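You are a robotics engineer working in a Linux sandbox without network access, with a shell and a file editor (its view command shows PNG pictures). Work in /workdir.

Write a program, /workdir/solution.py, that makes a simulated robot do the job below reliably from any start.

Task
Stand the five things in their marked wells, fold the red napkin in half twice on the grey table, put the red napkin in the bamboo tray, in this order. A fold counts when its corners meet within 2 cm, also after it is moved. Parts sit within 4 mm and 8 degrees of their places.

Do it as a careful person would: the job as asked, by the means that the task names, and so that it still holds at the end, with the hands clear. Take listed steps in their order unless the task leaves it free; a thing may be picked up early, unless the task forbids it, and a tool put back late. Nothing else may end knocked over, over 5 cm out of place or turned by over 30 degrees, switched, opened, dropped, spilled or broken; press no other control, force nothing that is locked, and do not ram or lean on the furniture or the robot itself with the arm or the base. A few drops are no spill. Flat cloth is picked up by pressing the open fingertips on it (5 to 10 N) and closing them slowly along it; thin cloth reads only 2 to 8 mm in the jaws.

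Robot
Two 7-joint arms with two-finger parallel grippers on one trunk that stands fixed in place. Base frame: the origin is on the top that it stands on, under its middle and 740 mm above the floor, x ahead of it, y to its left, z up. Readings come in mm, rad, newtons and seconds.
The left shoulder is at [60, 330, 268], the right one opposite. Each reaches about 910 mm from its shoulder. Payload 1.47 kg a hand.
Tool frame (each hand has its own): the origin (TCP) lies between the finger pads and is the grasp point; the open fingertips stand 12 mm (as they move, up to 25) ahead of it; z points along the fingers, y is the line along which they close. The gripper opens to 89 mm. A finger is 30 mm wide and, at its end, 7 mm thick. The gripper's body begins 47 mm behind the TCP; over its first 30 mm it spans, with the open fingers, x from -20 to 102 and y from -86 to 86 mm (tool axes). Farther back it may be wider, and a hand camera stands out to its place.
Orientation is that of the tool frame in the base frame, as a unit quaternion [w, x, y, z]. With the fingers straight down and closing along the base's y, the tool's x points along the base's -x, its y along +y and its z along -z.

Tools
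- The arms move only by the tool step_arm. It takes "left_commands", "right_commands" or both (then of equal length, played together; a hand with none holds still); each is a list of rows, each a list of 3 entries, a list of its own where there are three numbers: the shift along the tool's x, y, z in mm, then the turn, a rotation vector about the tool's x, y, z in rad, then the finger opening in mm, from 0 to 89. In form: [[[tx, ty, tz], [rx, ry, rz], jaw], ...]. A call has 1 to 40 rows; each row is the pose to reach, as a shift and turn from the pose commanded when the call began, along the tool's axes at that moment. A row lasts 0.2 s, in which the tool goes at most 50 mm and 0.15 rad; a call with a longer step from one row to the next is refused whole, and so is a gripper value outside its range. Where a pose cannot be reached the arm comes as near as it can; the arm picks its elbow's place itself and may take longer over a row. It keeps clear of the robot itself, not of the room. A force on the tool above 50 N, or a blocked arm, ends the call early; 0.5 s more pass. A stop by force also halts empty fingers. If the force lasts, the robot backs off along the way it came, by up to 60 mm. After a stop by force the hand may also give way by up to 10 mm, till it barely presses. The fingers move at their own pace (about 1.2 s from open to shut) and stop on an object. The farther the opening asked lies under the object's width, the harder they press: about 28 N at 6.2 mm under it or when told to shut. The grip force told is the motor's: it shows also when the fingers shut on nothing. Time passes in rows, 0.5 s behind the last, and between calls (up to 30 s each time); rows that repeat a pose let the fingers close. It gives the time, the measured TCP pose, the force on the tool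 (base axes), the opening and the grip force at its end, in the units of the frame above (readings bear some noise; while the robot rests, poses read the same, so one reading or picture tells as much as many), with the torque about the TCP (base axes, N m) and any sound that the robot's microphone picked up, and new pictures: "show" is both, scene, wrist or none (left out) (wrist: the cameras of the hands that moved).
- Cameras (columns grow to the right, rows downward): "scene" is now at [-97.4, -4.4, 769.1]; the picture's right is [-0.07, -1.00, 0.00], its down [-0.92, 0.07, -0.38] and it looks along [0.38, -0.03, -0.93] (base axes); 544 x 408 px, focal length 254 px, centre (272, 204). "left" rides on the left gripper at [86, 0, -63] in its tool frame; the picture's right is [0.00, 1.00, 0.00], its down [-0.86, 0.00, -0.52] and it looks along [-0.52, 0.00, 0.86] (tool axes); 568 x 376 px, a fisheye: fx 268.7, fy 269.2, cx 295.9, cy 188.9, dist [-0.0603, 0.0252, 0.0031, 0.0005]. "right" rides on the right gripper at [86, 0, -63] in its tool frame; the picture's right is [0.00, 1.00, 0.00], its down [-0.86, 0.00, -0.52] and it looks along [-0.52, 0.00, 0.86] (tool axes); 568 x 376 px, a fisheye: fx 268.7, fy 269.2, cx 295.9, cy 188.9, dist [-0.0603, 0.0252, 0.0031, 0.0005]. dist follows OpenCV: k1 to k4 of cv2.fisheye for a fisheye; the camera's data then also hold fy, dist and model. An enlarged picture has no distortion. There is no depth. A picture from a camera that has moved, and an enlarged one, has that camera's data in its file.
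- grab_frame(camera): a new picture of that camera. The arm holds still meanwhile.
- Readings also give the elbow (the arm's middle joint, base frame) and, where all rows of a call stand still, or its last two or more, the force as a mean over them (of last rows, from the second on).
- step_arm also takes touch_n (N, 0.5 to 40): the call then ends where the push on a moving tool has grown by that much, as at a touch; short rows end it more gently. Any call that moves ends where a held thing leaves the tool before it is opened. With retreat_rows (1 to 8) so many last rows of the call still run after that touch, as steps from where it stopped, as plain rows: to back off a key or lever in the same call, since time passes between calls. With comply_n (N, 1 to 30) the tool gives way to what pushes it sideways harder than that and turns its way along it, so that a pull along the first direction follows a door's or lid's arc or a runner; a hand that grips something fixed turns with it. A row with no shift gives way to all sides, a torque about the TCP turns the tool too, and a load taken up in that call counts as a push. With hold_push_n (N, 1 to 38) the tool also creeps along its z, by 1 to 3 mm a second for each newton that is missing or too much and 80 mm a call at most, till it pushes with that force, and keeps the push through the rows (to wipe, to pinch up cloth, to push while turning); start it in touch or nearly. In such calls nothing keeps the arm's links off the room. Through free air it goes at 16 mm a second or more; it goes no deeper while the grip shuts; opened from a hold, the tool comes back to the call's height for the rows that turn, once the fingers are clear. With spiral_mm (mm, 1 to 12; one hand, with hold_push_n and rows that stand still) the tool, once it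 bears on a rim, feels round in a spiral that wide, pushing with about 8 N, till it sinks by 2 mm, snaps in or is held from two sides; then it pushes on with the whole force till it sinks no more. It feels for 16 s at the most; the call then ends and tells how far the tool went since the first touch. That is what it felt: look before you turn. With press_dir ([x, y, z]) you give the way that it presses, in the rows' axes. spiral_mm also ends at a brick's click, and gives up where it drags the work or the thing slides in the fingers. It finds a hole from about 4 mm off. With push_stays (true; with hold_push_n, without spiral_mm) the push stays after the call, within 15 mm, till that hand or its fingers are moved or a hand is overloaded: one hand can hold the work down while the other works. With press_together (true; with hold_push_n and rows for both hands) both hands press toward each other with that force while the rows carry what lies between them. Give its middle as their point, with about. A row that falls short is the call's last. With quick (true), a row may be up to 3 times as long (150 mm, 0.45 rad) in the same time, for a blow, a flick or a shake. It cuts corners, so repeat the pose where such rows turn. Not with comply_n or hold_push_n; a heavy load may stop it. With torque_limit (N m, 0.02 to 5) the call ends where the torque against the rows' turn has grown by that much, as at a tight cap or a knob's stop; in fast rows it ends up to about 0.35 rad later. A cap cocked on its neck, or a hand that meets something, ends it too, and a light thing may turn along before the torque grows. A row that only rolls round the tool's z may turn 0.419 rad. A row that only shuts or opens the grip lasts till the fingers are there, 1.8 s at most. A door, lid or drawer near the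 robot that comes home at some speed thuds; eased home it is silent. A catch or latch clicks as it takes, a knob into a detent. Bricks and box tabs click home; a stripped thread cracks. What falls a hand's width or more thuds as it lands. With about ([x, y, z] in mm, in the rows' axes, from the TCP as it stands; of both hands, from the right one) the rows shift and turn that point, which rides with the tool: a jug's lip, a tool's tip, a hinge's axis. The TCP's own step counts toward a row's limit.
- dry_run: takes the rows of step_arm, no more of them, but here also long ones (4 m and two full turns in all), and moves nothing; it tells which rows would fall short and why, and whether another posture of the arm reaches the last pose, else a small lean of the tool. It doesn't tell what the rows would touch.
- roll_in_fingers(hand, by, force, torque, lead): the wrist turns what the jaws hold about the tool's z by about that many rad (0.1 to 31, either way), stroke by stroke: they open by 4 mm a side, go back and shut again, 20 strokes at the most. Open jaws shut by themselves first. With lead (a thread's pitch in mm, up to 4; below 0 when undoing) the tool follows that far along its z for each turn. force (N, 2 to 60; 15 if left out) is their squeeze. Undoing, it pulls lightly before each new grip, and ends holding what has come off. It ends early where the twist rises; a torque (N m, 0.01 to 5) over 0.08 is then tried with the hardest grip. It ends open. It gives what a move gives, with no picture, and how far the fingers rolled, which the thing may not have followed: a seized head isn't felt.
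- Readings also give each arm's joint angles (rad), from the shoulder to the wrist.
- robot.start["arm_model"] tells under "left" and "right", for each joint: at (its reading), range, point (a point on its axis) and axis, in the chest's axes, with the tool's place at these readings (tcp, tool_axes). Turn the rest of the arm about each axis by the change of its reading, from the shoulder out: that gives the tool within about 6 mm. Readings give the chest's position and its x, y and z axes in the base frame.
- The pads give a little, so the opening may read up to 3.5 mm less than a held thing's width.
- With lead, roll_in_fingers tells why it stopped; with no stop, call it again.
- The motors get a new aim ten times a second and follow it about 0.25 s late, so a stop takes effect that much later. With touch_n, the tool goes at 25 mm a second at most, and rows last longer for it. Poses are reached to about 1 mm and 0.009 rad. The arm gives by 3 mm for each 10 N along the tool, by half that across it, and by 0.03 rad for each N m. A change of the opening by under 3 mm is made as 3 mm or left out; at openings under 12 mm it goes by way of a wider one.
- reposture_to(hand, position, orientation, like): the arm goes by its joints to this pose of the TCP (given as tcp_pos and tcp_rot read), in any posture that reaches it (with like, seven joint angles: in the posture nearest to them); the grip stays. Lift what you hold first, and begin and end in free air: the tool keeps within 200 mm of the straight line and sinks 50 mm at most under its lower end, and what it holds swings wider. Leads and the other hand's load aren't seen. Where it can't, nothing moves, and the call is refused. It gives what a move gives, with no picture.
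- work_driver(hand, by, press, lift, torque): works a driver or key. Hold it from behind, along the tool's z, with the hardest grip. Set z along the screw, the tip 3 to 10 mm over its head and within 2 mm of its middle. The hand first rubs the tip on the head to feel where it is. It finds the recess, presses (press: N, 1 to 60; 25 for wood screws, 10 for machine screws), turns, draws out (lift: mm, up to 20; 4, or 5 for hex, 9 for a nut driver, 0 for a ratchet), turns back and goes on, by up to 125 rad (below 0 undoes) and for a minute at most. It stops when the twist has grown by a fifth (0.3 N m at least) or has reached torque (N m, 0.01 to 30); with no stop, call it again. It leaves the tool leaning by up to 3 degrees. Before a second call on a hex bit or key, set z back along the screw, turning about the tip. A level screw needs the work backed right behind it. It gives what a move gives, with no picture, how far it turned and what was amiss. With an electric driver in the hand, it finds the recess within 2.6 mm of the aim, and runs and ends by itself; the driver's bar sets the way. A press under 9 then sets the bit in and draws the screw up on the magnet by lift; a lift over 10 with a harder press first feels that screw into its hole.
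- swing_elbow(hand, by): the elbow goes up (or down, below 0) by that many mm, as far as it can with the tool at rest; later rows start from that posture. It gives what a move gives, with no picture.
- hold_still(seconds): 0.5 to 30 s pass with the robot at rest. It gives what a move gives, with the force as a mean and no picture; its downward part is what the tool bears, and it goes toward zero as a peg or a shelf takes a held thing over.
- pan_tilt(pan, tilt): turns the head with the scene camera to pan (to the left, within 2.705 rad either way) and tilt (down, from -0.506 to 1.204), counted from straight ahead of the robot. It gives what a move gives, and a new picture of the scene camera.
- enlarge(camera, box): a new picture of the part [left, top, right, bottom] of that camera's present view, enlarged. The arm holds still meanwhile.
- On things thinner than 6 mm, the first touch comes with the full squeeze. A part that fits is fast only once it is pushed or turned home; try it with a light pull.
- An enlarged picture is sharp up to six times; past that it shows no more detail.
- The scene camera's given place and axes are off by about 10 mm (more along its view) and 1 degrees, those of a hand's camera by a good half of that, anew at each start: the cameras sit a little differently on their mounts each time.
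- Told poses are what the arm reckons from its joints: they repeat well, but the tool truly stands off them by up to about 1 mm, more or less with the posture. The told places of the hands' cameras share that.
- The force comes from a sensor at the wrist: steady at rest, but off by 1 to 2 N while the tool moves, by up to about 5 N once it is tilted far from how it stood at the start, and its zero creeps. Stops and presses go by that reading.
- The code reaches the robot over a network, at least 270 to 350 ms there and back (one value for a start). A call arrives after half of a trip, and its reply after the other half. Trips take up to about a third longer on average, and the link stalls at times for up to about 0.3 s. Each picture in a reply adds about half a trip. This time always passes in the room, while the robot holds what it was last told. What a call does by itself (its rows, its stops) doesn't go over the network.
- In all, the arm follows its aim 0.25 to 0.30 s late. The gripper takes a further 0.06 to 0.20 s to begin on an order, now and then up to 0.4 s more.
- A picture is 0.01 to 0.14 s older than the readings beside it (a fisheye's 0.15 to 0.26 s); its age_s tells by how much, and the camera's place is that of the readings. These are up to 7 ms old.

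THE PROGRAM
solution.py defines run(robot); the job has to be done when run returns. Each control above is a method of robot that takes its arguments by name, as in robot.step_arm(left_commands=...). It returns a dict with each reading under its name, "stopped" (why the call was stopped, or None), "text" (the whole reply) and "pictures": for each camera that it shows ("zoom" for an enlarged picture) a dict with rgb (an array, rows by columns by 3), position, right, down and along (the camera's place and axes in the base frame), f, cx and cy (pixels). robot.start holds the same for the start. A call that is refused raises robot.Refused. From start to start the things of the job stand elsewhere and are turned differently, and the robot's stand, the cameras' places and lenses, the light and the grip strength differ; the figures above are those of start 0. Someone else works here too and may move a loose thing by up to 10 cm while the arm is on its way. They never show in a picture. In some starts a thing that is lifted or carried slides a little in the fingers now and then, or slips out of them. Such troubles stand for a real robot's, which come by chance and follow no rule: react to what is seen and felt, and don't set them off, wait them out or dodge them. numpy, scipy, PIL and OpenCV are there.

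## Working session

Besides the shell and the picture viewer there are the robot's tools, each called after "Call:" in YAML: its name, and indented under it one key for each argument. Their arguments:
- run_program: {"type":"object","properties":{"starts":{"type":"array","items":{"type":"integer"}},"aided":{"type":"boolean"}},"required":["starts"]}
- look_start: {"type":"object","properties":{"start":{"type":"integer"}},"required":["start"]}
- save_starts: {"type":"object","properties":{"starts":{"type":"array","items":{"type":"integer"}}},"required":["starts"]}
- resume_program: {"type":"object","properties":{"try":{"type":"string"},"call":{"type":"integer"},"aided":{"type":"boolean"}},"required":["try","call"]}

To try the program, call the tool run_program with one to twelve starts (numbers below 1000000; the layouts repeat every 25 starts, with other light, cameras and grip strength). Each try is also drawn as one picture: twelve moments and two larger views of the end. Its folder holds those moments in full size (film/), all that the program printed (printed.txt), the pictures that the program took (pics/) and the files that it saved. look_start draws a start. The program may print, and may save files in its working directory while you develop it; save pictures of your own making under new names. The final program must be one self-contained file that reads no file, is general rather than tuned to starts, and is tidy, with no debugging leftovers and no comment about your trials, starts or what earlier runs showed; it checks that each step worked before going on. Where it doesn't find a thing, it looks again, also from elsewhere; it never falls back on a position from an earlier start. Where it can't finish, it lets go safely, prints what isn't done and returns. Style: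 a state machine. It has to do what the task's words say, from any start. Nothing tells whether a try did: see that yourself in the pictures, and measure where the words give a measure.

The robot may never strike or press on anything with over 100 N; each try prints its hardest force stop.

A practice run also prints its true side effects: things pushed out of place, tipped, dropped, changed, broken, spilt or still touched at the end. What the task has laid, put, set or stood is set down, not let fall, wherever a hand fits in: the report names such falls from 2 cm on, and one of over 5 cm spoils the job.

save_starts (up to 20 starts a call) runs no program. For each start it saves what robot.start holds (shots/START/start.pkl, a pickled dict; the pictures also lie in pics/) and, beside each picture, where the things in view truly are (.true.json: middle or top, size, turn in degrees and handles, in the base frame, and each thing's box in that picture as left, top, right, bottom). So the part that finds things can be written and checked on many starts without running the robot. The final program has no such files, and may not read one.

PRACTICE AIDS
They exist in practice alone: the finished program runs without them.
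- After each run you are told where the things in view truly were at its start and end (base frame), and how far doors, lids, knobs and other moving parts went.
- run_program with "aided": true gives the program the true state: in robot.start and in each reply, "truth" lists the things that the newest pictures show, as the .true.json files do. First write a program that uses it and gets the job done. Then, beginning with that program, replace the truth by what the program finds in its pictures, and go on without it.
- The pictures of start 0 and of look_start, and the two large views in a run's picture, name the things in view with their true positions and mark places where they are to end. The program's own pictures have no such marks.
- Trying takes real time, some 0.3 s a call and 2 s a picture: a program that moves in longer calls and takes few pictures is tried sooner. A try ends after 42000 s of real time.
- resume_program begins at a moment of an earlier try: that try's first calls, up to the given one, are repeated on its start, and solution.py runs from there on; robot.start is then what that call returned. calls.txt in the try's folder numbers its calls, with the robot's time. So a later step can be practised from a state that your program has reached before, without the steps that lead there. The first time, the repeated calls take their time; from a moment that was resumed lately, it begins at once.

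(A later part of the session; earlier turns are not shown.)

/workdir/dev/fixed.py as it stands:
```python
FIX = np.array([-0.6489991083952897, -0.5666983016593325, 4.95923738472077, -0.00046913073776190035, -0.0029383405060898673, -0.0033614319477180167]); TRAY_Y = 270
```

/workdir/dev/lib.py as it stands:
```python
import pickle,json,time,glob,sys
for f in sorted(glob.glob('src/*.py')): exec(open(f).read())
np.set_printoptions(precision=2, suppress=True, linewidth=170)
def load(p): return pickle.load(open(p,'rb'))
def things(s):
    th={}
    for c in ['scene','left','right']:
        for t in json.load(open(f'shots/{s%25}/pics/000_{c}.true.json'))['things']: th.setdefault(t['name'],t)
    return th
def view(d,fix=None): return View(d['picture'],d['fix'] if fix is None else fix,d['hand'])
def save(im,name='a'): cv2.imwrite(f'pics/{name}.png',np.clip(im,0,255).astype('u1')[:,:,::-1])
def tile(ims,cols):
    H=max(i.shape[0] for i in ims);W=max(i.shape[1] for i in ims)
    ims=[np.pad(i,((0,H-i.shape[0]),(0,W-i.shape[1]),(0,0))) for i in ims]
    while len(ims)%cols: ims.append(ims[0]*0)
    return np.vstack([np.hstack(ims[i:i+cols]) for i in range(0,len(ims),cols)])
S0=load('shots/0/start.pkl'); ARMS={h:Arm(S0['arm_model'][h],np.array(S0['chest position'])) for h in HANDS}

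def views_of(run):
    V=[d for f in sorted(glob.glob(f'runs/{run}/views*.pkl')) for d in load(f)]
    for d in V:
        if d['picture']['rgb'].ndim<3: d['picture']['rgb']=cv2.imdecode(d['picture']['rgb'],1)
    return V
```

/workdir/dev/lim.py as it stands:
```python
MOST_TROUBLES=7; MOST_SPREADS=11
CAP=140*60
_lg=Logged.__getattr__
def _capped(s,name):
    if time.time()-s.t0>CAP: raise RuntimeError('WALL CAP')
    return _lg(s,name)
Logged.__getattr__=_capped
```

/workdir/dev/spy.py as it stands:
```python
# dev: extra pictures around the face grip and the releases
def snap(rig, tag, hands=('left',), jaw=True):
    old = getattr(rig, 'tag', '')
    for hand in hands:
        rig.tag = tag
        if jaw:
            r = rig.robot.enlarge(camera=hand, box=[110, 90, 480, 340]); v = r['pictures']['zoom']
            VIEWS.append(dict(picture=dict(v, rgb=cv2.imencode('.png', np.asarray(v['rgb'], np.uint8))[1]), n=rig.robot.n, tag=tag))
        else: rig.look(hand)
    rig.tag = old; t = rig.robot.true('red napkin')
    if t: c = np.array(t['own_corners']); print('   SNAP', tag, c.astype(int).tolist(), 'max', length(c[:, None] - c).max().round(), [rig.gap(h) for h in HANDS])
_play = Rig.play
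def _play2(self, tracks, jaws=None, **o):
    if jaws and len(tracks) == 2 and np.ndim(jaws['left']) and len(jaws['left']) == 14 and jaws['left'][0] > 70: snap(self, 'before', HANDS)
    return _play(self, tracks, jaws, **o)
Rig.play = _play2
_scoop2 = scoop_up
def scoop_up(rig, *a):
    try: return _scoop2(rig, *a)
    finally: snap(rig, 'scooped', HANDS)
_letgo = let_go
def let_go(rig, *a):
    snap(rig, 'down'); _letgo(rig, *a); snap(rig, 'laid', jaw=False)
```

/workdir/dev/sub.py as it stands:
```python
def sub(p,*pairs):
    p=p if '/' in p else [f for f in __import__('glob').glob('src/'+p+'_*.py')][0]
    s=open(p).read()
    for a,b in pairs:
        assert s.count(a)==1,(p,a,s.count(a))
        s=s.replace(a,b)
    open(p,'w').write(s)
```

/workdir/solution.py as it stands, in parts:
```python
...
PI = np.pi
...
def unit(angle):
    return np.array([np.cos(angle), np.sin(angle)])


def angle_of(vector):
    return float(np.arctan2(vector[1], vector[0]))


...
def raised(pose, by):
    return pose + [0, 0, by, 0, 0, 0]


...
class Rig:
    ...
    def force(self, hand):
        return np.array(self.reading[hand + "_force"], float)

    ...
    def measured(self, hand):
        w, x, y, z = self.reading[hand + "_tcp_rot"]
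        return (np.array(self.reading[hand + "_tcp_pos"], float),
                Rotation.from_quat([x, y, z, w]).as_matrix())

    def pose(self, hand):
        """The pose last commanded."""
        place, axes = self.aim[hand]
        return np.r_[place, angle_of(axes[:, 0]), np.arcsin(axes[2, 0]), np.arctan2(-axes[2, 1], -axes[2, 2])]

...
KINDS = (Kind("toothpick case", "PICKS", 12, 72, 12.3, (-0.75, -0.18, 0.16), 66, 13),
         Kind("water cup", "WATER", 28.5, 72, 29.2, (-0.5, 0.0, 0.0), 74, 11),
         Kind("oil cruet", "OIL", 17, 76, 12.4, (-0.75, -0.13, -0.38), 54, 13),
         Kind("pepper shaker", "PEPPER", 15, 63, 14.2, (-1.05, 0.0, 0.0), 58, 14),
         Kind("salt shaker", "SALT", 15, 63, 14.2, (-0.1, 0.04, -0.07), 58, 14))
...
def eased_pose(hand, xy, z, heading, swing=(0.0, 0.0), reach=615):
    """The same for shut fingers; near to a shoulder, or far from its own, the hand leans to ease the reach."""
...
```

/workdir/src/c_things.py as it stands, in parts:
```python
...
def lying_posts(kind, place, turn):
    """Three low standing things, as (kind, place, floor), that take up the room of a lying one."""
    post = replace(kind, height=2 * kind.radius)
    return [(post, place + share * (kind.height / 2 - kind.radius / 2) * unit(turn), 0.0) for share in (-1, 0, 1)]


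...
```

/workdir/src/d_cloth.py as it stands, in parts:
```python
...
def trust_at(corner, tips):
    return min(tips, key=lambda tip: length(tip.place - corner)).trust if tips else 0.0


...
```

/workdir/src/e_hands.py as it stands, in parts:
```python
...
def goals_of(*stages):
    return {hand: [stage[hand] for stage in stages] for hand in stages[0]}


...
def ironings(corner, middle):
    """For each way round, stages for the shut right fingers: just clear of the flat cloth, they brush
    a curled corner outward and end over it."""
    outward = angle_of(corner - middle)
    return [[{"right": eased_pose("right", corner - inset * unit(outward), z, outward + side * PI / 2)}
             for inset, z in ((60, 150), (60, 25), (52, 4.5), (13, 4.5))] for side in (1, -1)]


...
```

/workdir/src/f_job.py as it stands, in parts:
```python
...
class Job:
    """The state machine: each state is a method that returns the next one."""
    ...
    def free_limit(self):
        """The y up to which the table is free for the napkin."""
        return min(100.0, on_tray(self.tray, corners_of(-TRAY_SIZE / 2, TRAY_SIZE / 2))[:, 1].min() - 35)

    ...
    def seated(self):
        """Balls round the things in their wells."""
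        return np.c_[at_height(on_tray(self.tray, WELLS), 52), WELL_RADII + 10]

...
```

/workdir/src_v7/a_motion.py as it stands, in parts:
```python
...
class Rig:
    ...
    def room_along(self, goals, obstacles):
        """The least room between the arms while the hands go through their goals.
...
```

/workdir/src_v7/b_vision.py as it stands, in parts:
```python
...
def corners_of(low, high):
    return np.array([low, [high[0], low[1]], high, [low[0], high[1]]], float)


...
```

```bash
cd /workdir && cat > dev/t78.py <<'E'
exec(open('dev/lib.py').read())
class Fake:
    start=S0; Refused=RuntimeError
for ty in (320,270,220):
    job=Job(Fake()); job.front=500.6; job.tray=np.array([300.5,ty,0.]); lim=job.free_limit()
    for x0 in (135.,163.):
        C=corners_of(np.array([x0,lim-332]),np.array([x0+332,lim]))
        for c in C:
            W=ironings(c,C.mean(0))
            print(ty,c,[job.rig.room_along(goals_of(*w),job.seated()) for w in W],[w[-1]['right'][3:].round(2) for w in W])
E
python3 dev/t78.py
```

```text
320 [ 135. -232.] [inf, inf] [array([-0.79,  0.04, -0.35]), array([-3.93, -0.04,  0.35])]
320 [ 467. -232.] [inf, inf] [array([0.79, 0.  , 0.  ]), array([-2.36,  0.  ,  0.  ])]
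320 [467. 100.] [inf, inf] [array([2.36, 0.  , 0.  ]), array([-0.79,  0.  ,  0.  ])]
320 [135. 100.] [inf, inf] [array([3.93, 0.  , 0.  ]), array([0.79, 0.  , 0.  ])]
320 [ 163. -232.] [inf, inf] [array([-0.79, -0.01, -0.28]), array([-3.93,  0.01,  0.28])]
320 [ 495. -232.] [inf, inf] [array([0.79, 0.  , 0.  ]), array([-2.36,  0.  ,  0.  ])]
320 [495. 100.] [inf, inf] [array([2.36, 0.  , 0.  ]), array([-0.79,  0.  ,  0.  ])]
320 [163. 100.] [inf, inf] [array([3.93, 0.  , 0.  ]), array([0.79, 0.  , 0.  ])]
270 [ 135. -232.] [inf, inf] [array([-0.79,  0.04, -0.35]), array([-3.93, -0.04,  0.35])]
270 [ 467. -232.] [inf, inf] [array([0.79, 0.  , 0.  ]), array([-2.36,  0.  ,  0.  ])]
270 [467. 100.] [inf, inf] [array([2.36, 0.  , 0.  ]), array([-0.79,  0.  ,  0.  ])]
270 [135. 100.] [inf, -inf] [array([3.93, 0.  , 0.  ]), array([0.79, 0.  , 0.  ])]
270 [ 163. -232.] [inf, inf] [array([-0.79, -0.01, -0.28]), array([-3.93,  0.01,  0.28])]
270 [ 495. -232.] [inf, inf] [array([0.79, 0.  , 0.  ]), array([-2.36,  0.  ,  0.  ])]
270 [495. 100.] [inf, inf] [array([2.36, 0.  , 0.  ]), array([-0.79,  0.  ,  0.  ])]
270 [163. 100.] [inf, -inf] [array([3.93, 0.  , 0.  ]), array([0.79, 0.  , 0.  ])]
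220 [ 135. -276.] [inf, inf] [array([-0.79, -0.07, -0.47]), array([-3.93,  0.07,  0.47])]
220 [ 467. -276.] [inf, inf] [array([0.79, 0.  , 0.  ]), array([-2.36,  0.  ,  0.  ])]
220 [467.  56.] [inf, inf] [array([2.36, 0.  , 0.  ]), array([-0.79,  0.  ,  0.  ])]
220 [135.  56.] [inf, -inf] [array([3.93, 0.  , 0.  ]), array([0.79, 0.  , 0.  ])]
220 [ 163. -276.] [inf, inf] [array([-0.79, -0.1 , -0.37]), array([-3.93,  0.1 ,  0.37])]
220 [ 495. -276.] [inf, inf] [array([0.79, 0.  , 0.  ]), array([-2.36,  0.  ,  0.  ])]
220 [495.  56.] [inf, inf] [array([2.36, 0.  , 0.  ]), array([-0.79,  0.  ,  0.  ])]
220 [163.  56.] [inf, -inf] [array([3.93, 0.  , 0.  ]), array([0.79, 0.  , 0.  ])]
```

```bash
cd /workdir && python3 - <<'E'
import sys; sys.path.insert(0,'dev')
from sub import sub
sub('e',
('''    outward = angle_of(corner - middle)
    return [[{"right": eased_pose("right", corner - inset * unit(outward), z, outward + side * PI / 2)}
             for inset, z in ((60, 150), (60, 25), (52, 4.5), (13, 4.5))] for side in (1, -1)]
''','''    outward = angle_of(corner - middle)
    for side in (1, -1):
        poses = [eased_pose("right", corner - inset * unit(outward), z, outward + side * PI / 2)
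                 for inset, z in ((60, 150), (60, 25), (52, 4.5), (13, 4.5))]
        yield [{"right": raised(pose, np.abs(pose[4:]) @ (15, 7))} for pose in poses]
'''))
E
cat >> dev/spy.py <<'E'
_woc = work_on_cloth
def work_on_cloth(rig, start, end, openings, force):
    r = _woc(rig, start, end, openings, force)
    if rig.tag == 'iron': print('   pressed', rig.measured('right')[0].round(1), rig.force('right'), r)
    return r
_irn = ironings
def ironings(corner, middle):
    print('   iron?', corner.round(), round(trust_at(corner, JOB[0].tips), 2)); return _irn(corner, middle)
JOB = []
_ji = Job.__init__
def _ji2(self, robot): _ji(self, robot); JOB.append(self)
Job.__init__ = _ji2
E
python3 build.py && python3 -m pyflakes solution.py 2>/dev/null | head; awk 'length>120' solution.py; python3 build.py dev/log.py dev/fixed.py dev/trace.py dev/spy.py dev/lim.py; python3 - <<'E'
exec(open('dev/lib.py').read())
C=corners_of(np.array([163,-232.]),np.array([495,100.]))
for w in ironings(C[0],C.mean(0)): print([s['right'] for s in w])
print(lying_posts(KINDS[0],np.array([300.,-100]),0.3))
E
```

```text
2146 lines
2291 lines
[array([ 211.68, -183.52,  174.58,   -0.79,   -0.01,   -0.38]), array([ 207.61, -187.47,   49.24,   -0.79,   -0.  ,   -0.13]), array([ 201.8 , -193.27,   28.71,   -0.79,   -0.  ,   -0.12]), array([ 176.83, -218.38,   29.14,   -0.79,   -0.01,   -0.28])]
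[array([ 211.68, -183.52,  174.58,   -3.93,    0.01,    0.38]), array([ 207.61, -187.47,   49.24,   -3.93,    0.  ,    0.13]), array([ 201.8 , -193.27,   28.71,   -3.93,    0.  ,    0.12]), array([ 176.83, -218.38,   29.14,   -3.93,    0.01,    0.28])]
[(Kind(name='toothpick case', label='PICKS', radius=12, height=24, top=12.3, shade=(-0.75, -0.18, 0.16), grip=66, reach=13), array([ 271.34, -108.87]), 0.0), (Kind(name='toothpick case', label='PICKS', radius=12, height=24, top=12.3, shade=(-0.75, -0.18, 0.16), grip=66, reach=13), array([ 300., -100.]), 0.0), (Kind(name='toothpick case', label='PICKS', radius=12, height=24, top=12.3, shade=(-0.75, -0.18, 0.16), grip=66, reach=13), array([328.66, -91.13]), 0.0)]
```

```bash
cd /workdir && for d in runs/065*; do echo $d $(grep -o "real [0-9]* t=[0-9.]*" $d/calls.log | tail -1) $(tail -1 $d/log.txt | cut -c1-80); done; nproc
```

```text
runs/065_start71 real 5547 t=1108.1 Not done: the napkin is not folded twice; the napkin is not in the tray.
runs/065_start72 real 3917 t=760.3 The job is done.
runs/065_start73 real 4092 t=793.0 The job is done.
runs/065_start74 real 6371 t=1189.3 The job is done.
runs/065_start75 real 2486 t=793.7 Not done: the toothpick case is not in its well; the oil cruet is not in its wel
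runs/065_start76 real 4183 t=792.6 The job is done.
runs/065_start77 real 8467 t=1630.6 RuntimeError: WALL CAP
runs/065_start78 real 7077 t=1730.8 Not done: the napkin is not in the tray.
runs/065_start79 real 4961 t=1036.8 The job is done.
runs/065_start80 real 5927 t=1238.9 The job is done.
runs/065_start81 real 4364 t=883.1 The job is done.
runs/065_start82 real 8408 t=1536.9 RuntimeError: WALL CAP
2
```

Call:
run_program:
  starts: [83,84,85,86,87,88,89,90,91,92,93,94]
  aided: true

```text
start 83: the program ran to its end; ended at 787 s after 363 calls; force stops 0; side effects: none; picture: runs/066_start83/film.png
truly, at the start (base frame, mm): salt shaker middle [255.0, -314.0, 32.0], turned -114.0 degrees; pepper shaker middle [393.0, -235.0, 32.0], turned 30.0 degrees; oil cruet middle [312.0, -353.0, 38.0], turned 17.0 degrees; toothpick case middle [306.0, -231.0, 36.0], turned 55.0 degrees; water cup middle [155.0, -264.0, 36.0], turned 50.0 degrees; red napkin middle [236.0, -56.0, 18.0], its own corners [[212.0, -80.0, 1.0], [140.0, -20.0, 19.0], [221.0, 57.0, 1.0], [342.0, -143.0, 1.0]], 31% lying open; grey table top [153.0, -15.0, 0.0], turned -90.0 degrees; taste tray top [341.0, 270.0, 5.0], turned 90.0 degrees; bamboo tray middle [301.0, 270.0, 10.0], turned 90.0 degrees; hand grip middle [285.0, -560.0, 6.0], turned 90.0 degrees; cap nut middle [195.0, -555.0, 9.0], turned -90.0 degrees; seed catcher middle [285.0, -655.0, 10.0], turned 90.0 degrees
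truly, at the end (base frame, mm): salt shaker middle [189.0, 170.0, 37.0], turned -87.0 degrees; pepper shaker middle [188.0, 215.0, 37.0], turned 43.0 degrees; oil cruet middle [187.0, 264.0, 43.0], turned 40.0 degrees; toothpick case middle [187.0, 309.0, 41.0], turned 20.0 degrees; water cup middle [188.0, 360.0, 41.0], turned -8.0 degrees; red napkin middle [338.0, 247.0, 7.0], its own corners [[423.0, 170.0, 12.0], [411.0, 170.0, 11.0], [419.0, 171.0, 6.0], [417.0, 169.0, 10.0]], 26% lying open; grey table top [153.0, -15.0, 0.0], turned -90.0 degrees; taste tray top [340.0, 270.0, 5.0], turned 90.0 degrees; red mailer left inner wall middle [345.0, 624.0, 2.0], turned to 0.0 degrees (shut 90.0, open 0.0); red mailer left wall top middle [345.0, 657.0, 2.0], turned to 0.0 degrees (shut 90.0, open 0.0); red mailer left outer wall middle [345.0, 691.0, 2.0], turned to -0.0 degrees (shut 90.0, open 0.0); red mailer left front ear middle [426.0, 702.0, 2.0], turned to -0.0 degrees (shut 90.0, open 0.0); sea salt tin middle [301.0, 525.0, 9.0], turned 176.0 degrees; red mailer left back ear middle [263.0, 702.0, 2.0], turned to 0.0 degrees (shut 90.0, open 0.0); red mailer middle [345.0, 810.0, 2.0], turned 90.0 degrees; red mailer front wall middle [427.0, 810.0, 2.0], turned to 0.0 degrees (shut 90.0, open 0.0)
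truly, parts that move: red mailer left wall top turns from 90 (shut) to 0 (open) degrees: 0 at the start, 0 to 0 on the way, 0 at the end; red mailer left inner wall turns from 90 (shut) to 0 (open) degrees: 0 at the start, 0 to 0 on the way, 0 at the end; red mailer left outer wall turns from 90 (shut) to 0 (open) degrees: -0 at the start, -0 to -0 on the way, -0 at the end; red mailer left front ear turns from 90 (shut) to 0 (open) degrees: -0 at the start, -0 to -0 on the way, -0 at the end; red mailer left back ear turns from 90 (shut) to 0 (open) degrees: 0 at the start, 0 to 0 on the way, 0 at the end; red mailer front wall turns from 90 (shut) to 0 (open) degrees: 0 at the start, 0 to 0 on the way, 0 at the end; red mailer lid turns from 90 (shut) to 0 (open) degrees: -0 at the start, -0 to -0 on the way, -0 at the end

start 84: the program ran to its end; ended at 1140 s after 499 calls; force stops 0; side effects: none; picture: runs/066_start84/film.png
truly, at the start (base frame, mm): salt shaker middle [361.0, -404.0, 32.0], turned 144.0 degrees; pepper shaker middle [326.0, -347.0, 32.0], turned -86.0 degrees; oil cruet middle [206.0, -293.0, 38.0], turned 124.0 degrees; toothpick case middle [432.0, -283.0, 36.0], turned 7.0 degrees; water cup middle [387.0, -212.0, 36.0], turned 179.0 degrees; red napkin middle [278.0, -18.0, 17.0], its own corners [[245.0, -89.0, 5.0], [171.0, -16.0, 19.0], [210.0, 87.0, 1.0], [431.0, -29.0, 1.0]], 36% lying open; grey table top [153.0, -15.0, 0.0], turned -90.0 degrees; taste tray top [341.0, 270.0, 5.0], turned 90.0 degrees; hand grip middle [285.0, -560.0, 6.0], turned 90.0 degrees; seed catcher middle [285.0, -655.0, 10.0], turned 90.0 degrees; bamboo tray middle [301.0, 270.0, 10.0], turned 90.0 degrees; cap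 nut middle [195.0, -555.0, 9.0], turned -90.0 degrees; juice cup middle [285.0, -745.0, 20.0], turned 90.0 degrees; crossbar middle [205.0, -685.0, 9.0], turned 90.0 degrees
truly, at the end (base frame, mm): salt shaker middle [188.0, 171.0, 37.0], turned -171.0 degrees; pepper shaker middle [188.0, 217.0, 37.0], turned -92.0 degrees; oil cruet middle [187.0, 265.0, 43.0], turned 142.0 degrees; toothpick case middle [187.0, 309.0, 41.0], turned 31.0 degrees; water cup middle [187.0, 359.0, 41.0], turned -170.0 degrees; red napkin middle [344.0, 250.0, 7.0], its own corners [[419.0, 173.0, 6.0], [416.0, 165.0, 6.0], [422.0, 166.0, 13.0], [413.0, 166.0, 14.0]], 27% lying open; grey table top [153.0, -15.0, 0.0], turned -90.0 degrees; taste tray top [340.0, 270.0, 5.0], turned 90.0 degrees; red mailer left inner wall middle [345.0, 624.0, 2.0], turned to 0.0 degrees (shut 90.0, open 0.0); red mailer left wall top middle [345.0, 657.0, 2.0], turned to 0.0 degrees (shut 90.0, open 0.0); red mailer left outer wall middle [345.0, 691.0, 2.0], turned to -0.0 degrees (shut 90.0, open 0.0); red mailer left front ear middle [426.0, 702.0, 2.0], turned to -0.0 degrees (shut 90.0, open 0.0); sea salt tin middle [301.0, 525.0, 9.0], turned 176.0 degrees; red mailer left back ear middle [263.0, 702.0, 2.0], turned to 0.0 degrees (shut 90.0, open 0.0); red mailer middle [345.0, 810.0, 2.0], turned 90.0 degrees; red mailer front wall middle [427.0, 810.0, 2.0], turned to 0.0 degrees (shut 90.0, open 0.0)
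truly, parts that move: red mailer left wall top turns from 90 (shut) to 0 (open) degrees: 0 at the start, 0 to 0 on the way, 0 at the end; red mailer left inner wall turns from 90 (shut) to 0 (open) degrees: 0 at the start, 0 to 0 on the way, 0 at the end; red mailer left outer wall turns from 90 (shut) to 0 (open) degrees: -0 at the start, -0 to -0 on the way, -0 at the end; red mailer left front ear turns from 90 (shut) to 0 (open) degrees: -0 at the start, -0 to -0 on the way, -0 at the end; red mailer front wall turns from 90 (shut) to 0 (open) degrees: 0 at the start, 0 to 0 on the way, 0 at the end; red mailer left lid wing turns from 90 (shut) to 0 (open) degrees: 0 at the start, 0 to 0 on the way, 0 at the end; red mailer left back ear turns from 90 (shut) to 0 (open) degrees: 0 at the start, 0 to 0 on the way, 0 at the end; red mailer lid turns from 90 (shut) to 0 (open) degrees: -0 at the start, -0 to -0 on the way, -0 at the end

start 85: the program ran to its end; ended at 1049 s after 463 calls; force stops 0; side effects: none; picture: runs/066_start85/film.png
truly, at the start (base frame, mm): salt shaker middle [304.0, -366.0, 32.0], turned -12.0 degrees; pepper shaker middle [410.0, -281.0, 32.0], turned -41.0 degrees; oil cruet middle [424.0, -378.0, 38.0], turned 56.0 degrees; toothpick case middle [142.0, -229.0, 36.0], turned -60.0 degrees; water cup middle [306.0, -287.0, 36.0], turned 63.0 degrees; red napkin middle [272.0, -54.0, 18.0], its own corners [[254.0, -73.0, 1.0], [199.0, -16.0, 1.0], [258.0, 69.0, 1.0], [338.0, -150.0, 1.0]], 31% lying open; grey table top [153.0, -15.0, 0.0], turned -90.0 degrees; taste tray top [341.0, 270.0, 5.0], turned 90.0 degrees; hand grip middle [285.0, -560.0, 6.0], turned 90.0 degrees; bamboo tray middle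 [301.0, 270.0, 10.0], turned 90.0 degrees; seed catcher middle [285.0, -655.0, 10.0], turned 90.0 degrees; cap nut middle [195.0, -555.0, 9.0], turned -90.0 degrees
truly, at the end (base frame, mm): salt shaker middle [189.0, 169.0, 37.0], turned 28.0 degrees; pepper shaker middle [188.0, 215.0, 37.0], turned -18.0 degrees; oil cruet middle [188.0, 263.0, 43.0], turned 95.0 degrees; toothpick case middle [188.0, 308.0, 41.0], turned -97.0 degrees; water cup middle [187.0, 359.0, 41.0], turned 84.0 degrees; red napkin middle [336.0, 241.0, 7.0], its own corners [[424.0, 169.0, 6.0], [424.0, 169.0, 8.0], [425.0, 171.0, 9.0], [414.0, 167.0, 8.0]], 26% lying open; grey table top [153.0, -15.0, 0.0], turned -90.0 degrees; taste tray top [340.0, 270.0, 5.0], turned 90.0 degrees; red mailer left inner wall middle [345.0, 624.0, 2.0], turned to 0.0 degrees (shut 90.0, open 0.0); red mailer left wall top middle [345.0, 657.0, 2.0], turned to 0.0 degrees (shut 90.0, open 0.0); red mailer left outer wall middle [345.0, 691.0, 2.0], turned to -0.0 degrees (shut 90.0, open 0.0); red mailer left front ear middle [426.0, 702.0, 2.0], turned to -0.0 degrees (shut 90.0, open 0.0); sea salt tin middle [301.0, 525.0, 9.0], turned 176.0 degrees; red mailer left back ear middle [263.0, 702.0, 2.0], turned to 0.0 degrees (shut 90.0, open 0.0); red mailer middle [345.0, 810.0, 2.0], turned 90.0 degrees; red mailer front wall middle [427.0, 810.0, 2.0], turned to 0.0 degrees (shut 90.0, open 0.0)
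truly, parts that move: red mailer left wall top turns from 90 (shut) to 0 (open) degrees: 0 at the start, 0 to 0 on the way, 0 at the end; red mailer left inner wall turns from 90 (shut) to 0 (open) degrees: 0 at the start, 0 to 0 on the way, 0 at the end; red mailer left outer wall turns from 90 (shut) to 0 (open) degrees: -0 at the start, -0 to -0 on the way, -0 at the end; red mailer left front ear turns from 90 (shut) to 0 (open) degrees: -0 at the start, -0 to -0 on the way, -0 at the end; red mailer left back ear turns from 90 (shut) to 0 (open) degrees: 0 at the start, 0 to 0 on the way, 0 at the end; red mailer front wall turns from 90 (shut) to 0 (open) degrees: 0 at the start, 0 to 0 on the way, 0 at the end; red mailer lid turns from 90 (shut) to 0 (open) degrees: -0 at the start, -0 to -0 on the way, -0 at the end; red mailer left lid wing turns from 90 (shut) to 0 (open) degrees: 0 at the start, 0 to 0 on the way, 0 at the end

start 86: the program ran to its end; ended at 356 s after 194 calls; force stops 0; side effects: none; picture: runs/066_start86/film.png
truly, at the start (base frame, mm): salt shaker middle [318.0, -351.0, 32.0], turned 96.0 degrees; pepper shaker middle [449.0, -274.0, 32.0], turned 166.0 degrees; oil cruet middle [257.0, -265.0, 38.0], turned 100.0 degrees; toothpick case middle [441.0, -345.0, 36.0], turned -108.0 degrees; water cup middle [212.0, -386.0, 36.0], turned 164.0 degrees; red napkin middle [261.0, -110.0, 19.0], its own corners [[250.0, -168.0, 1.0], [146.0, -79.0, 30.0], [213.0, 8.0, 1.0], [392.0, -174.0, 4.0]], 33% lying open; grey table top [153.0, -65.0, 0.0], turned -90.0 degrees; taste tray top [341.0, 220.0, 5.0], turned 90.0 degrees; hand grip middle [285.0, -610.0, 6.0], turned 90.0 degrees; cap nut middle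 [195.0, -605.0, 9.0], turned -90.0 degrees; seed catcher middle [285.0, -705.0, 10.0], turned 90.0 degrees; bamboo tray middle [301.0, 220.0, 10.0], turned 90.0 degrees; crossbar middle [205.0, -735.0, 9.0], turned 90.0 degrees; juice cup middle [285.0, -795.0, 20.0], turned 90.0 degrees
truly, at the end (base frame, mm): salt shaker middle [318.0, -351.0, 32.0], turned 96.0 degrees; pepper shaker middle [187.0, 166.0, 37.0], turned -171.0 degrees; oil cruet middle [257.0, -265.0, 38.0], turned 100.0 degrees; toothpick case middle [187.0, 258.0, 42.0], turned -71.0 degrees; water cup middle [187.0, 306.0, 47.0], turned -135.0 degrees; red napkin middle [261.0, -110.0, 19.0], its own corners [[250.0, -168.0, 1.0], [146.0, -79.0, 30.0], [213.0, 8.0, 1.0], [392.0, -174.0, 4.0]], 33% lying open; grey table top [153.0, -65.0, 0.0], turned -90.0 degrees; taste tray top [340.0, 220.0, 5.0], turned 90.0 degrees; bamboo tray middle [300.0, 220.0, 10.0], turned 90.0 degrees; red mailer left outer wall middle [345.0, 641.0, 2.0], turned to -0.0 degrees (shut 90.0, open 0.0); red mailer left wall top middle [345.0, 607.0, 2.0], turned to 0.0 degrees (shut 90.0, open 0.0); red mailer left front ear middle [426.0, 652.0, 2.0], turned to -0.0 degrees (shut 90.0, open 0.0); red mailer left inner wall middle [345.0, 574.0, 2.0], turned to 0.0 degrees (shut 90.0, open 0.0); red mailer left back ear middle [263.0, 652.0, 2.0], turned to 0.0 degrees (shut 90.0, open 0.0); red mailer middle [345.0, 760.0, 2.0], turned 90.0 degrees; red mailer front wall middle [427.0, 760.0, 2.0], turned to 0.0 degrees (shut 90.0, open 0.0)
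truly, parts that move: red mailer left inner wall turns from 90 (shut) to 0 (open) degrees: 0 at the start, 0 to 0 on the way, 0 at the end; red mailer back wall turns from 90 (shut) to 0 (open) degrees: -0 at the start, -0 to -0 on the way, -0 at the end; red mailer left lid wing turns from 90 (shut) to 0 (open) degrees: 0 at the start, 0 to 0 on the way, 0 at the end; red mailer lid turns from 90 (shut) to 0 (open) degrees: -0 at the start, -0 to -0 on the way, -0 at the end; red mailer right outer wall turns from 90 (shut) to 0 (open) degrees: -0 at the start, -0 to -0 on the way, -0 at the end; red mailer left outer wall turns from 90 (shut) to 0 (open) degrees: -0 at the start, -0 to -0 on the way, -0 at the end; red mailer left wall top turns from 90 (shut) to 0 (open) degrees: 0 at the start, 0 to 0 on the way, 0 at the end; red mailer left front ear turns from 90 (shut) to 0 (open) degrees: -0 at the start, -0 to -0 on the way, -0 at the end

start 87: the program ran to its end; ended at 909 s after 403 calls; force stops 0; side effects: none; picture: runs/066_start87/film.png
truly, at the start (base frame, mm): salt shaker middle [178.0, -387.0, 32.0], turned 91.0 degrees; pepper shaker middle [429.0, -420.0, 32.0], turned 105.0 degrees; oil cruet middle [419.0, -341.0, 38.0], turned 148.0 degrees; toothpick case middle [453.0, -173.0, 36.0], turned 109.0 degrees; water cup middle [236.0, -294.0, 36.0], turned -24.0 degrees; red napkin middle [295.0, -65.0, 15.0], its own corners [[273.0, -86.0, 1.0], [205.0, -13.0, 8.0], [288.0, 46.0, 1.0], [377.0, -157.0, 1.0]], 30% lying open; grey table top [153.0, -15.0, 0.0], turned -90.0 degrees; taste tray top [341.0, 270.0, 5.0], turned 90.0 degrees; hand grip middle [285.0, -560.0, 6.0], turned 90.0 degrees; seed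 catcher middle [285.0, -655.0, 10.0], turned 90.0 degrees; cap nut middle [195.0, -555.0, 9.0], turned -90.0 degrees
truly, at the end (base frame, mm): salt shaker middle [189.0, 169.0, 37.0], turned 140.0 degrees; pepper shaker middle [188.0, 216.0, 37.0], turned 150.0 degrees; oil cruet middle [188.0, 263.0, 43.0], turned -115.0 degrees; toothpick case middle [188.0, 308.0, 41.0], turned 119.0 degrees; water cup middle [188.0, 359.0, 41.0], turned -4.0 degrees; red napkin middle [341.0, 245.0, 7.0], its own corners [[419.0, 170.0, 11.0], [428.0, 180.0, 6.0], [425.0, 175.0, 6.0], [426.0, 174.0, 13.0]], 27% lying open; grey table top [153.0, -15.0, 0.0], turned -90.0 degrees; taste tray top [340.0, 270.0, 5.0], turned 90.0 degrees; red mailer left inner wall middle [345.0, 624.0, 2.0], turned to 0.0 degrees (shut 90.0, open 0.0); red mailer left wall top middle [345.0, 657.0, 2.0], turned to 0.0 degrees (shut 90.0, open 0.0); red mailer left outer wall middle [345.0, 691.0, 2.0], turned to -0.0 degrees (shut 90.0, open 0.0); red mailer left front ear middle [426.0, 702.0, 2.0], turned to -0.0 degrees (shut 90.0, open 0.0); sea salt tin middle [301.0, 525.0, 9.0], turned 176.0 degrees; red mailer left back ear middle [263.0, 702.0, 2.0], turned to 0.0 degrees (shut 90.0, open 0.0); red mailer middle [345.0, 810.0, 2.0], turned 90.0 degrees; red mailer front wall middle [427.0, 810.0, 2.0], turned to 0.0 degrees (shut 90.0, open 0.0)
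truly, parts that move: red mailer left wall top turns from 90 (shut) to 0 (open) degrees: 0 at the start, 0 to 0 on the way, 0 at the end; red mailer left inner wall turns from 90 (shut) to 0 (open) degrees: 0 at the start, 0 to 0 on the way, 0 at the end; red mailer left outer wall turns from 90 (shut) to 0 (open) degrees: -0 at the start, -0 to -0 on the way, -0 at the end; red mailer left front ear turns from 90 (shut) to 0 (open) degrees: -0 at the start, -0 to -0 on the way, -0 at the end; red mailer front wall turns from 90 (shut) to 0 (open) degrees: 0 at the start, 0 to 0 on the way, 0 at the end; red mailer left lid wing turns from 90 (shut) to 0 (open) degrees: 0 at the start, 0 to 0 on the way, 0 at the end; red mailer back wall turns from 90 (shut) to 0 (open) degrees: -0 at the start, -0 to -0 on the way, -0 at the end; red mailer left back ear turns from 90 (shut) to 0 (open) degrees: 0 at the start, 0 to 0 on the way, 0 at the end

start 88: the program ran to its end; ended at 1072 s after 477 calls; force stops 0; side effects: none; picture: runs/066_start88/film.png
truly, at the start (base frame, mm): salt shaker middle [341.0, -261.0, 32.0], turned -125.0 degrees; pepper shaker middle [218.0, -204.0, 32.0], turned -9.0 degrees; oil cruet middle [374.0, -450.0, 38.0], turned 9.0 degrees; toothpick case middle [188.0, -428.0, 36.0], turned 8.0 degrees; water cup middle [416.0, -346.0, 36.0], turned 105.0 degrees; red napkin middle [249.0, -69.0, 17.0], its own corners [[226.0, -95.0, 1.0], [147.0, -51.0, 20.0], [232.0, 50.0, 1.0], [335.0, -126.0, 1.0]], 31% lying open; grey table top [154.0, -15.0, 0.0], turned -90.0 degrees; taste tray top [340.0, 270.0, 5.0], turned 90.0 degrees; spacer tube middle [85.0, -705.0, 53.0], turned 90.0 degrees; spacer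 tube middle [85.0, -755.0, 53.0], turned 90.0 degrees; press spindle middle [86.0, -650.0, 49.0], turned 90.0 degrees; crossbar middle [206.0, -685.0, 9.0], turned 90.0 degrees; juice cup middle [286.0, -745.0, 20.0], turned 90.0 degrees; star nut middle [148.0, -675.0, 9.0], turned -90.0 degrees; seed catcher middle [285.0, -655.0, 10.0], turned 90.0 degrees; star nut middle [148.0, -750.0, 9.0], turned -90.0 degrees
truly, at the end (base frame, mm): salt shaker middle [189.0, 170.0, 37.0], turned -107.0 degrees; pepper shaker middle [188.0, 216.0, 37.0], turned -17.0 degrees; oil cruet middle [187.0, 264.0, 43.0], turned 61.0 degrees; toothpick case middle [188.0, 309.0, 41.0], turned 78.0 degrees; water cup middle [187.0, 360.0, 41.0], turned 138.0 degrees; red napkin middle [337.0, 245.0, 7.0], its own corners [[420.0, 169.0, 6.0], [419.0, 171.0, 7.0], [422.0, 166.0, 7.0], [407.0, 168.0, 18.0]], 27% lying open; grey table top [154.0, -15.0, 0.0], turned -90.0 degrees; taste tray top [340.0, 270.0, 5.0], turned 90.0 degrees; red mailer left wall top middle [344.0, 657.0, 2.0], turned to 0.0 degrees (shut 90.0, open 0.0); red mailer left inner wall middle [344.0, 624.0, 2.0], turned to 0.0 degrees (shut 90.0, open 0.0); red mailer left outer wall middle [344.0, 691.0, 2.0], turned to -0.0 degrees (shut 90.0, open 0.0); red mailer left front ear middle [426.0, 702.0, 2.0], turned to -0.0 degrees (shut 90.0, open 0.0); sea salt tin middle [301.0, 525.0, 9.0], turned 176.0 degrees; red mailer left back ear middle [263.0, 702.0, 2.0], turned to 0.0 degrees (shut 90.0, open 0.0); red mailer middle [344.0, 810.0, 2.0], turned 90.0 degrees; red mailer front wall middle [427.0, 810.0, 2.0], turned to 0.0 degrees (shut 90.0, open 0.0)
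truly, parts that move: red mailer left inner wall turns from 90 (shut) to 0 (open) degrees: 0 at the start, 0 to 0 on the way, 0 at the end; red mailer left wall top turns from 90 (shut) to 0 (open) degrees: 0 at the start, 0 to 0 on the way, 0 at the end; red mailer left outer wall turns from 90 (shut) to 0 (open) degrees: -0 at the start, -0 to -0 on the way, -0 at the end; red mailer left front ear turns from 90 (shut) to 0 (open) degrees: -0 at the start, -0 to -0 on the way, -0 at the end; red mailer front wall turns from 90 (shut) to 0 (open) degrees: 0 at the start, 0 to 0 on the way, 0 at the end; red mailer left lid wing turns from 90 (shut) to 0 (open) degrees: 0 at the start, 0 to 0 on the way, 0 at the end; red mailer left back ear turns from 90 (shut) to 0 (open) degrees: 0 at the start, 0 to 0 on the way, 0 at the end; red mailer lid turns from 90 (shut) to 0 (open) degrees: -0 at the start, -0 to -0 on the way, -0 at the end

start 89: the program ran to its end; ended at 555 s after 278 calls; force stops 0; side effects: none; picture: runs/066_start89/film.png
truly, at the start (base frame, mm): salt shaker middle [227.0, -360.0, 32.0], turned -15.0 degrees; pepper shaker middle [329.0, -342.0, 32.0], turned -91.0 degrees; oil cruet middle [410.0, -435.0, 38.0], turned 173.0 degrees; toothpick case middle [338.0, -393.0, 36.0], turned 178.0 degrees; water cup middle [231.0, -272.0, 36.0], turned -147.0 degrees; red napkin middle [250.0, -139.0, 19.0], its own corners [[218.0, -178.0, 1.0], [135.0, -112.0, 23.0], [194.0, -50.0, 1.0], [373.0, -195.0, 1.0]], 32% lying open; grey table top [153.0, -65.0, 0.0], turned -90.0 degrees; taste tray top [341.0, 220.0, 5.0], turned 90.0 degrees; hand grip middle [285.0, -610.0, 6.0], turned 90.0 degrees; cap nut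 middle [195.0, -605.0, 9.0], turned -90.0 degrees; seed catcher middle [285.0, -705.0, 10.0], turned 90.0 degrees; crossbar middle [205.0, -735.0, 9.0], turned 90.0 degrees; washer middle [85.0, -601.0, 17.0], turned 90.0 degrees; juice cup middle [285.0, -795.0, 20.0], turned 90.0 degrees; star nut middle [148.0, -725.0, 9.0], turned -90.0 degrees; press spindle middle [85.0, -700.0, 49.0], turned 90.0 degrees
truly, at the end (base frame, mm): salt shaker middle [227.0, -360.0, 32.0], turned -15.0 degrees; pepper shaker middle [329.0, -342.0, 32.0], turned -91.0 degrees; oil cruet middle [410.0, -435.0, 38.0], turned 173.0 degrees; toothpick case middle [219.0, 256.0, 31.0], turned -90.0 degrees; water cup middle [231.0, -272.0, 36.0], turned -147.0 degrees; red napkin middle [250.0, -139.0, 19.0], its own corners [[218.0, -178.0, 1.0], [135.0, -112.0, 23.0], [194.0, -50.0, 1.0], [373.0, -195.0, 1.0]], 32% lying open; grey table top [153.0, -65.0, 0.0], turned -90.0 degrees; taste tray top [341.0, 220.0, 5.0], turned 90.0 degrees; bamboo tray middle [301.0, 220.0, 10.0], turned 90.0 degrees; red mailer left outer wall middle [345.0, 641.0, 2.0], turned to -0.0 degrees (shut 90.0, open 0.0); red mailer left wall top middle [345.0, 607.0, 2.0], turned to 0.0 degrees (shut 90.0, open 0.0); red mailer left front ear middle [426.0, 652.0, 2.0], turned to -0.0 degrees (shut 90.0, open 0.0); red mailer left inner wall middle [345.0, 574.0, 2.0], turned to 0.0 degrees (shut 90.0, open 0.0); red mailer left back ear middle [263.0, 652.0, 2.0], turned to 0.0 degrees (shut 90.0, open 0.0); sea salt tin middle [301.0, 475.0, 9.0], turned 176.0 degrees; red mailer middle [345.0, 760.0, 2.0], turned 90.0 degrees
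truly, parts that move: red mailer left outer wall turns from 90 (shut) to 0 (open) degrees: -0 at the start, -0 to -0 on the way, -0 at the end; red mailer left wall top turns from 90 (shut) to 0 (open) degrees: 0 at the start, 0 to 0 on the way, 0 at the end; red mailer left front ear turns from 90 (shut) to 0 (open) degrees: -0 at the start, -0 to -0 on the way, -0 at the end; red mailer left inner wall turns from 90 (shut) to 0 (open) degrees: 0 at the start, 0 to 0 on the way, 0 at the end; red mailer left back ear turns from 90 (shut) to 0 (open) degrees: 0 at the start, 0 to 0 on the way, 0 at the end; red mailer front wall turns from 90 (shut) to 0 (open) degrees: 0 at the start, 0 to 0 on the way, 0 at the end; red mailer back wall turns from 90 (shut) to 0 (open) degrees: -0 at the start, -0 to -0 on the way, -0 at the end

start 90: the program ran to its end; ended at 989 s after 432 calls; force stops 0; side effects: none; picture: runs/066_start90/film.png
truly, at the start (base frame, mm): salt shaker middle [447.0, -479.0, 32.0], turned 35.0 degrees; pepper shaker middle [285.0, -352.0, 32.0], turned -36.0 degrees; oil cruet middle [382.0, -396.0, 38.0], turned -89.0 degrees; toothpick case middle [430.0, -337.0, 36.0], turned 3.0 degrees; water cup middle [150.0, -222.0, 36.0], turned -63.0 degrees; red napkin middle [281.0, -102.0, 20.0], its own corners [[247.0, -151.0, 1.0], [180.0, -69.0, 16.0], [289.0, 33.0, 1.0], [349.0, -169.0, 1.0]], 31% lying open; grey table top [153.0, -65.0, 0.0], turned -90.0 degrees; taste tray top [341.0, 220.0, 5.0], turned 90.0 degrees; hand grip middle [285.0, -610.0, 6.0], turned 90.0 degrees; bamboo tray middle [301.0, 220.0, 10.0], turned 90.0 degrees; cap nut middle [195.0, -605.0, 9.0], turned -90.0 degrees; seed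 catcher middle [285.0, -705.0, 10.0], turned 90.0 degrees
truly, at the end (base frame, mm): salt shaker middle [188.0, 119.0, 37.0], turned 87.0 degrees; pepper shaker middle [188.0, 166.0, 37.0], turned 1.0 degrees; oil cruet middle [188.0, 213.0, 43.0], turned -30.0 degrees; toothpick case middle [187.0, 259.0, 41.0], turned -13.0 degrees; water cup middle [188.0, 309.0, 41.0], turned -88.0 degrees; red napkin middle [338.0, 195.0, 7.0], its own corners [[413.0, 116.0, 13.0], [419.0, 121.0, 6.0], [424.0, 119.0, 7.0], [407.0, 138.0, 11.0]], 27% lying open; grey table top [153.0, -65.0, 0.0], turned -90.0 degrees; taste tray top [340.0, 220.0, 5.0], turned 90.0 degrees; red mailer left outer wall middle [345.0, 641.0, 2.0], turned to -0.0 degrees (shut 90.0, open 0.0); red mailer left wall top middle [345.0, 607.0, 2.0], turned to 0.0 degrees (shut 90.0, open 0.0); red mailer left front ear middle [426.0, 652.0, 2.0], turned to -0.0 degrees (shut 90.0, open 0.0); red mailer left inner wall middle [345.0, 574.0, 2.0], turned to 0.0 degrees (shut 90.0, open 0.0); red mailer left back ear middle [263.0, 652.0, 2.0], turned to 0.0 degrees (shut 90.0, open 0.0); red mailer middle [345.0, 760.0, 2.0], turned 90.0 degrees; red mailer front wall middle [427.0, 760.0, 2.0], turned to 0.0 degrees (shut 90.0, open 0.0); red mailer back wall middle [261.0, 760.0, 2.0], turned to -0.0 degrees (shut 90.0, open 0.0)
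truly, parts that move: red mailer left outer wall turns from 90 (shut) to 0 (open) degrees: -0 at the start, -0 to -0 on the way, -0 at the end; red mailer left front ear turns from 90 (shut) to 0 (open) degrees: -0 at the start, -0 to -0 on the way, -0 at the end; red mailer left inner wall turns from 90 (shut) to 0 (open) degrees: 0 at the start, 0 to 0 on the way, 0 at the end; red mailer back wall turns from 90 (shut) to 0 (open) degrees: -0 at the start, -0 to -0 on the way, -0 at the end; red mailer left lid wing turns from 90 (shut) to 0 (open) degrees: 0 at the start, 0 to 0 on the way, 0 at the end; red mailer lid turns from 90 (shut) to 0 (open) degrees: -0 at the start, -0 to -0 on the way, -0 at the end; red mailer left wall top turns from 90 (shut) to 0 (open) degrees: 0 at the start, 0 to 0 on the way, 0 at the end; red mailer left back ear turns from 90 (shut) to 0 (open) degrees: 0 at the start, 0 to 0 on the way, 0 at the end

start 91: the program ran to its end; ended at 957 s after 425 calls; force stops 0; side effects: none; picture: runs/066_start91/film.png
truly, at the start (base frame, mm): salt shaker middle [186.0, -168.0, 32.0], turned 30.0 degrees; pepper shaker middle [420.0, -393.0, 32.0], turned 86.0 degrees; oil cruet middle [346.0, -354.0, 38.0], turned 132.0 degrees; toothpick case middle [205.0, -378.0, 36.0], turned 76.0 degrees; water cup middle [375.0, -237.0, 36.0], turned 92.0 degrees; red napkin middle [321.0, -29.0, 20.0], its own corners [[302.0, -73.0, 1.0], [213.0, -13.0, 23.0], [289.0, 76.0, 1.0], [450.0, -89.0, 4.0]], 30% lying open; grey table top [154.0, -15.0, 0.0], turned -90.0 degrees; taste tray top [340.0, 270.0, 5.0], turned 90.0 degrees; hand grip middle [286.0, -560.0, 6.0], turned 90.0 degrees; cap nut middle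 [196.0, -555.0, 9.0], turned -90.0 degrees; seed catcher middle [285.0, -655.0, 10.0], turned 90.0 degrees
truly, at the end (base frame, mm): salt shaker middle [189.0, 169.0, 37.0], turned 9.0 degrees; pepper shaker middle [188.0, 215.0, 37.0], turned 127.0 degrees; oil cruet middle [188.0, 263.0, 43.0], turned 176.0 degrees; toothpick case middle [188.0, 309.0, 41.0], turned 130.0 degrees; water cup middle [188.0, 359.0, 41.0], turned 106.0 degrees; red napkin middle [336.0, 244.0, 7.0], its own corners [[419.0, 168.0, 6.0], [422.0, 169.0, 7.0], [412.0, 166.0, 10.0], [417.0, 171.0, 6.0]], 26% lying open; grey table top [154.0, -15.0, 0.0], turned -90.0 degrees; taste tray top [340.0, 270.0, 5.0], turned 90.0 degrees; red mailer left inner wall middle [344.0, 624.0, 2.0], turned to 0.0 degrees (shut 90.0, open 0.0); red mailer left wall top middle [344.0, 657.0, 2.0], turned to 0.0 degrees (shut 90.0, open 0.0); red mailer left outer wall middle [344.0, 691.0, 2.0], turned to -0.0 degrees (shut 90.0, open 0.0); red mailer left front ear middle [426.0, 702.0, 2.0], turned to -0.0 degrees (shut 90.0, open 0.0); sea salt tin middle [301.0, 525.0, 9.0], turned 176.0 degrees; red mailer left back ear middle [263.0, 702.0, 2.0], turned to 0.0 degrees (shut 90.0, open 0.0); red mailer middle [344.0, 810.0, 2.0], turned 90.0 degrees; red mailer front wall middle [427.0, 810.0, 2.0], turned to 0.0 degrees (shut 90.0, open 0.0)
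truly, parts that move: red mailer left wall top turns from 90 (shut) to 0 (open) degrees: 0 at the start, 0 to 0 on the way, 0 at the end; red mailer left inner wall turns from 90 (shut) to 0 (open) degrees: 0 at the start, 0 to 0 on the way, 0 at the end; red mailer left outer wall turns from 90 (shut) to 0 (open) degrees: -0 at the start, -0 to -0 on the way, -0 at the end; red mailer left front ear turns from 90 (shut) to 0 (open) degrees: -0 at the start, -0 to -0 on the way, -0 at the end; red mailer front wall turns from 90 (shut) to 0 (open) degrees: 0 at the start, 0 to 0 on the way, 0 at the end; red mailer left lid wing turns from 90 (shut) to 0 (open) degrees: 0 at the start, 0 to 0 on the way, 0 at the end; red mailer left back ear turns from 90 (shut) to 0 (open) degrees: 0 at the start, 0 to 0 on the way, 0 at the end; red mailer back wall turns from 90 (shut) to 0 (open) degrees: -0 at the start, -0 to -0 on the way, -0 at the end

start 92: the program ran to its end; ended at 860 s after 379 calls; force stops 0; side effects: none; picture: runs/066_start92/film.png
truly, at the start (base frame, mm): salt shaker middle [430.0, -211.0, 32.0], turned 27.0 degrees; pepper shaker middle [216.0, -187.0, 32.0], turned 47.0 degrees; oil cruet middle [359.0, -304.0, 38.0], turned 61.0 degrees; toothpick case middle [475.0, -420.0, 36.0], turned -155.0 degrees; water cup middle [393.0, -393.0, 36.0], turned 111.0 degrees; red napkin middle [312.0, -84.0, 18.0], its own corners [[287.0, -110.0, 1.0], [208.0, -35.0, 29.0], [278.0, 32.0, 1.0], [425.0, -142.0, 1.0]], 32% lying open; grey table top [153.0, -15.0, 0.0], turned -90.0 degrees; taste tray top [341.0, 270.0, 5.0], turned 90.0 degrees; hand grip middle [285.0, -560.0, 6.0], turned 90.0 degrees; cap nut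 middle [195.0, -555.0, 9.0], turned -90.0 degrees; bamboo tray middle [301.0, 270.0, 10.0], turned 90.0 degrees; seed catcher middle [285.0, -655.0, 10.0], turned 90.0 degrees
truly, at the end (base frame, mm): salt shaker middle [188.0, 169.0, 37.0], turned 41.0 degrees; pepper shaker middle [188.0, 215.0, 37.0], turned 37.0 degrees; oil cruet middle [187.0, 263.0, 43.0], turned 87.0 degrees; toothpick case middle [188.0, 308.0, 41.0], turned -112.0 degrees; water cup middle [187.0, 358.0, 41.0], turned 153.0 degrees; red napkin middle [334.0, 246.0, 8.0], its own corners [[412.0, 168.0, 20.0], [414.0, 171.0, 6.0], [415.0, 169.0, 7.0], [419.0, 175.0, 6.0]], 26% lying open; grey table top [153.0, -15.0, 0.0], turned -90.0 degrees; taste tray top [340.0, 270.0, 5.0], turned 90.0 degrees; red mailer left inner wall middle [345.0, 624.0, 2.0], turned to 0.0 degrees (shut 90.0, open 0.0); red mailer left wall top middle [345.0, 657.0, 2.0], turned to 0.0 degrees (shut 90.0, open 0.0); red mailer left outer wall middle [345.0, 691.0, 2.0], turned to -0.0 degrees (shut 90.0, open 0.0); red mailer left front ear middle [426.0, 702.0, 2.0], turned to -0.0 degrees (shut 90.0, open 0.0); sea salt tin middle [301.0, 525.0, 9.0], turned 176.0 degrees; red mailer left back ear middle [263.0, 702.0, 2.0], turned to 0.0 degrees (shut 90.0, open 0.0); red mailer middle [345.0, 810.0, 2.0], turned 90.0 degrees; red mailer front wall middle [427.0, 810.0, 2.0], turned to 0.0 degrees (shut 90.0, open 0.0)
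truly, parts that move: red mailer left inner wall turns from 90 (shut) to 0 (open) degrees: 0 at the start, 0 to 0 on the way, 0 at the end; red mailer left wall top turns from 90 (shut) to 0 (open) degrees: 0 at the start, 0 to 0 on the way, 0 at the end; red mailer left outer wall turns from 90 (shut) to 0 (open) degrees: -0 at the start, -0 to -0 on the way, -0 at the end; red mailer left front ear turns from 90 (shut) to 0 (open) degrees: -0 at the start, -0 to -0 on the way, -0 at the end; red mailer left back ear turns from 90 (shut) to 0 (open) degrees: 0 at the start, 0 to 0 on the way, 0 at the end; red mailer front wall turns from 90 (shut) to 0 (open) degrees: 0 at the start, 0 to 0 on the way, 0 at the end; red mailer tuck flap turns from 90 (shut) to 0 (open) degrees: -0 at the start, -0 to -0 on the way, -0 at the end; red mailer left lid wing turns from 90 (shut) to 0 (open) degrees: 0 at the start, 0 to 0 on the way, 0 at the end

start 93: the program ran to its end; ended at 823 s after 371 calls; force stops 0; side effects: none; picture: runs/066_start93/film.png
truly, at the start (base frame, mm): salt shaker middle [440.0, -320.0, 32.0], turned -139.0 degrees; pepper shaker middle [457.0, -425.0, 32.0], turned 130.0 degrees; oil cruet middle [347.0, -340.0, 38.0], turned -45.0 degrees; toothpick case middle [406.0, -231.0, 36.0], turned -31.0 degrees; water cup middle [211.0, -404.0, 36.0], turned -60.0 degrees; red napkin middle [330.0, -41.0, 18.0], its own corners [[300.0, -71.0, 1.0], [216.0, -1.0, 23.0], [323.0, 92.0, 1.0], [412.0, -85.0, 1.0]], 33% lying open; grey table top [153.0, -15.0, 0.0], turned -90.0 degrees; taste tray top [341.0, 270.0, 5.0], turned 90.0 degrees; hand grip middle [285.0, -560.0, 6.0], turned 90.0 degrees; bamboo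 tray middle [301.0, 270.0, 10.0], turned 90.0 degrees; cap nut middle [195.0, -555.0, 9.0], turned -90.0 degrees
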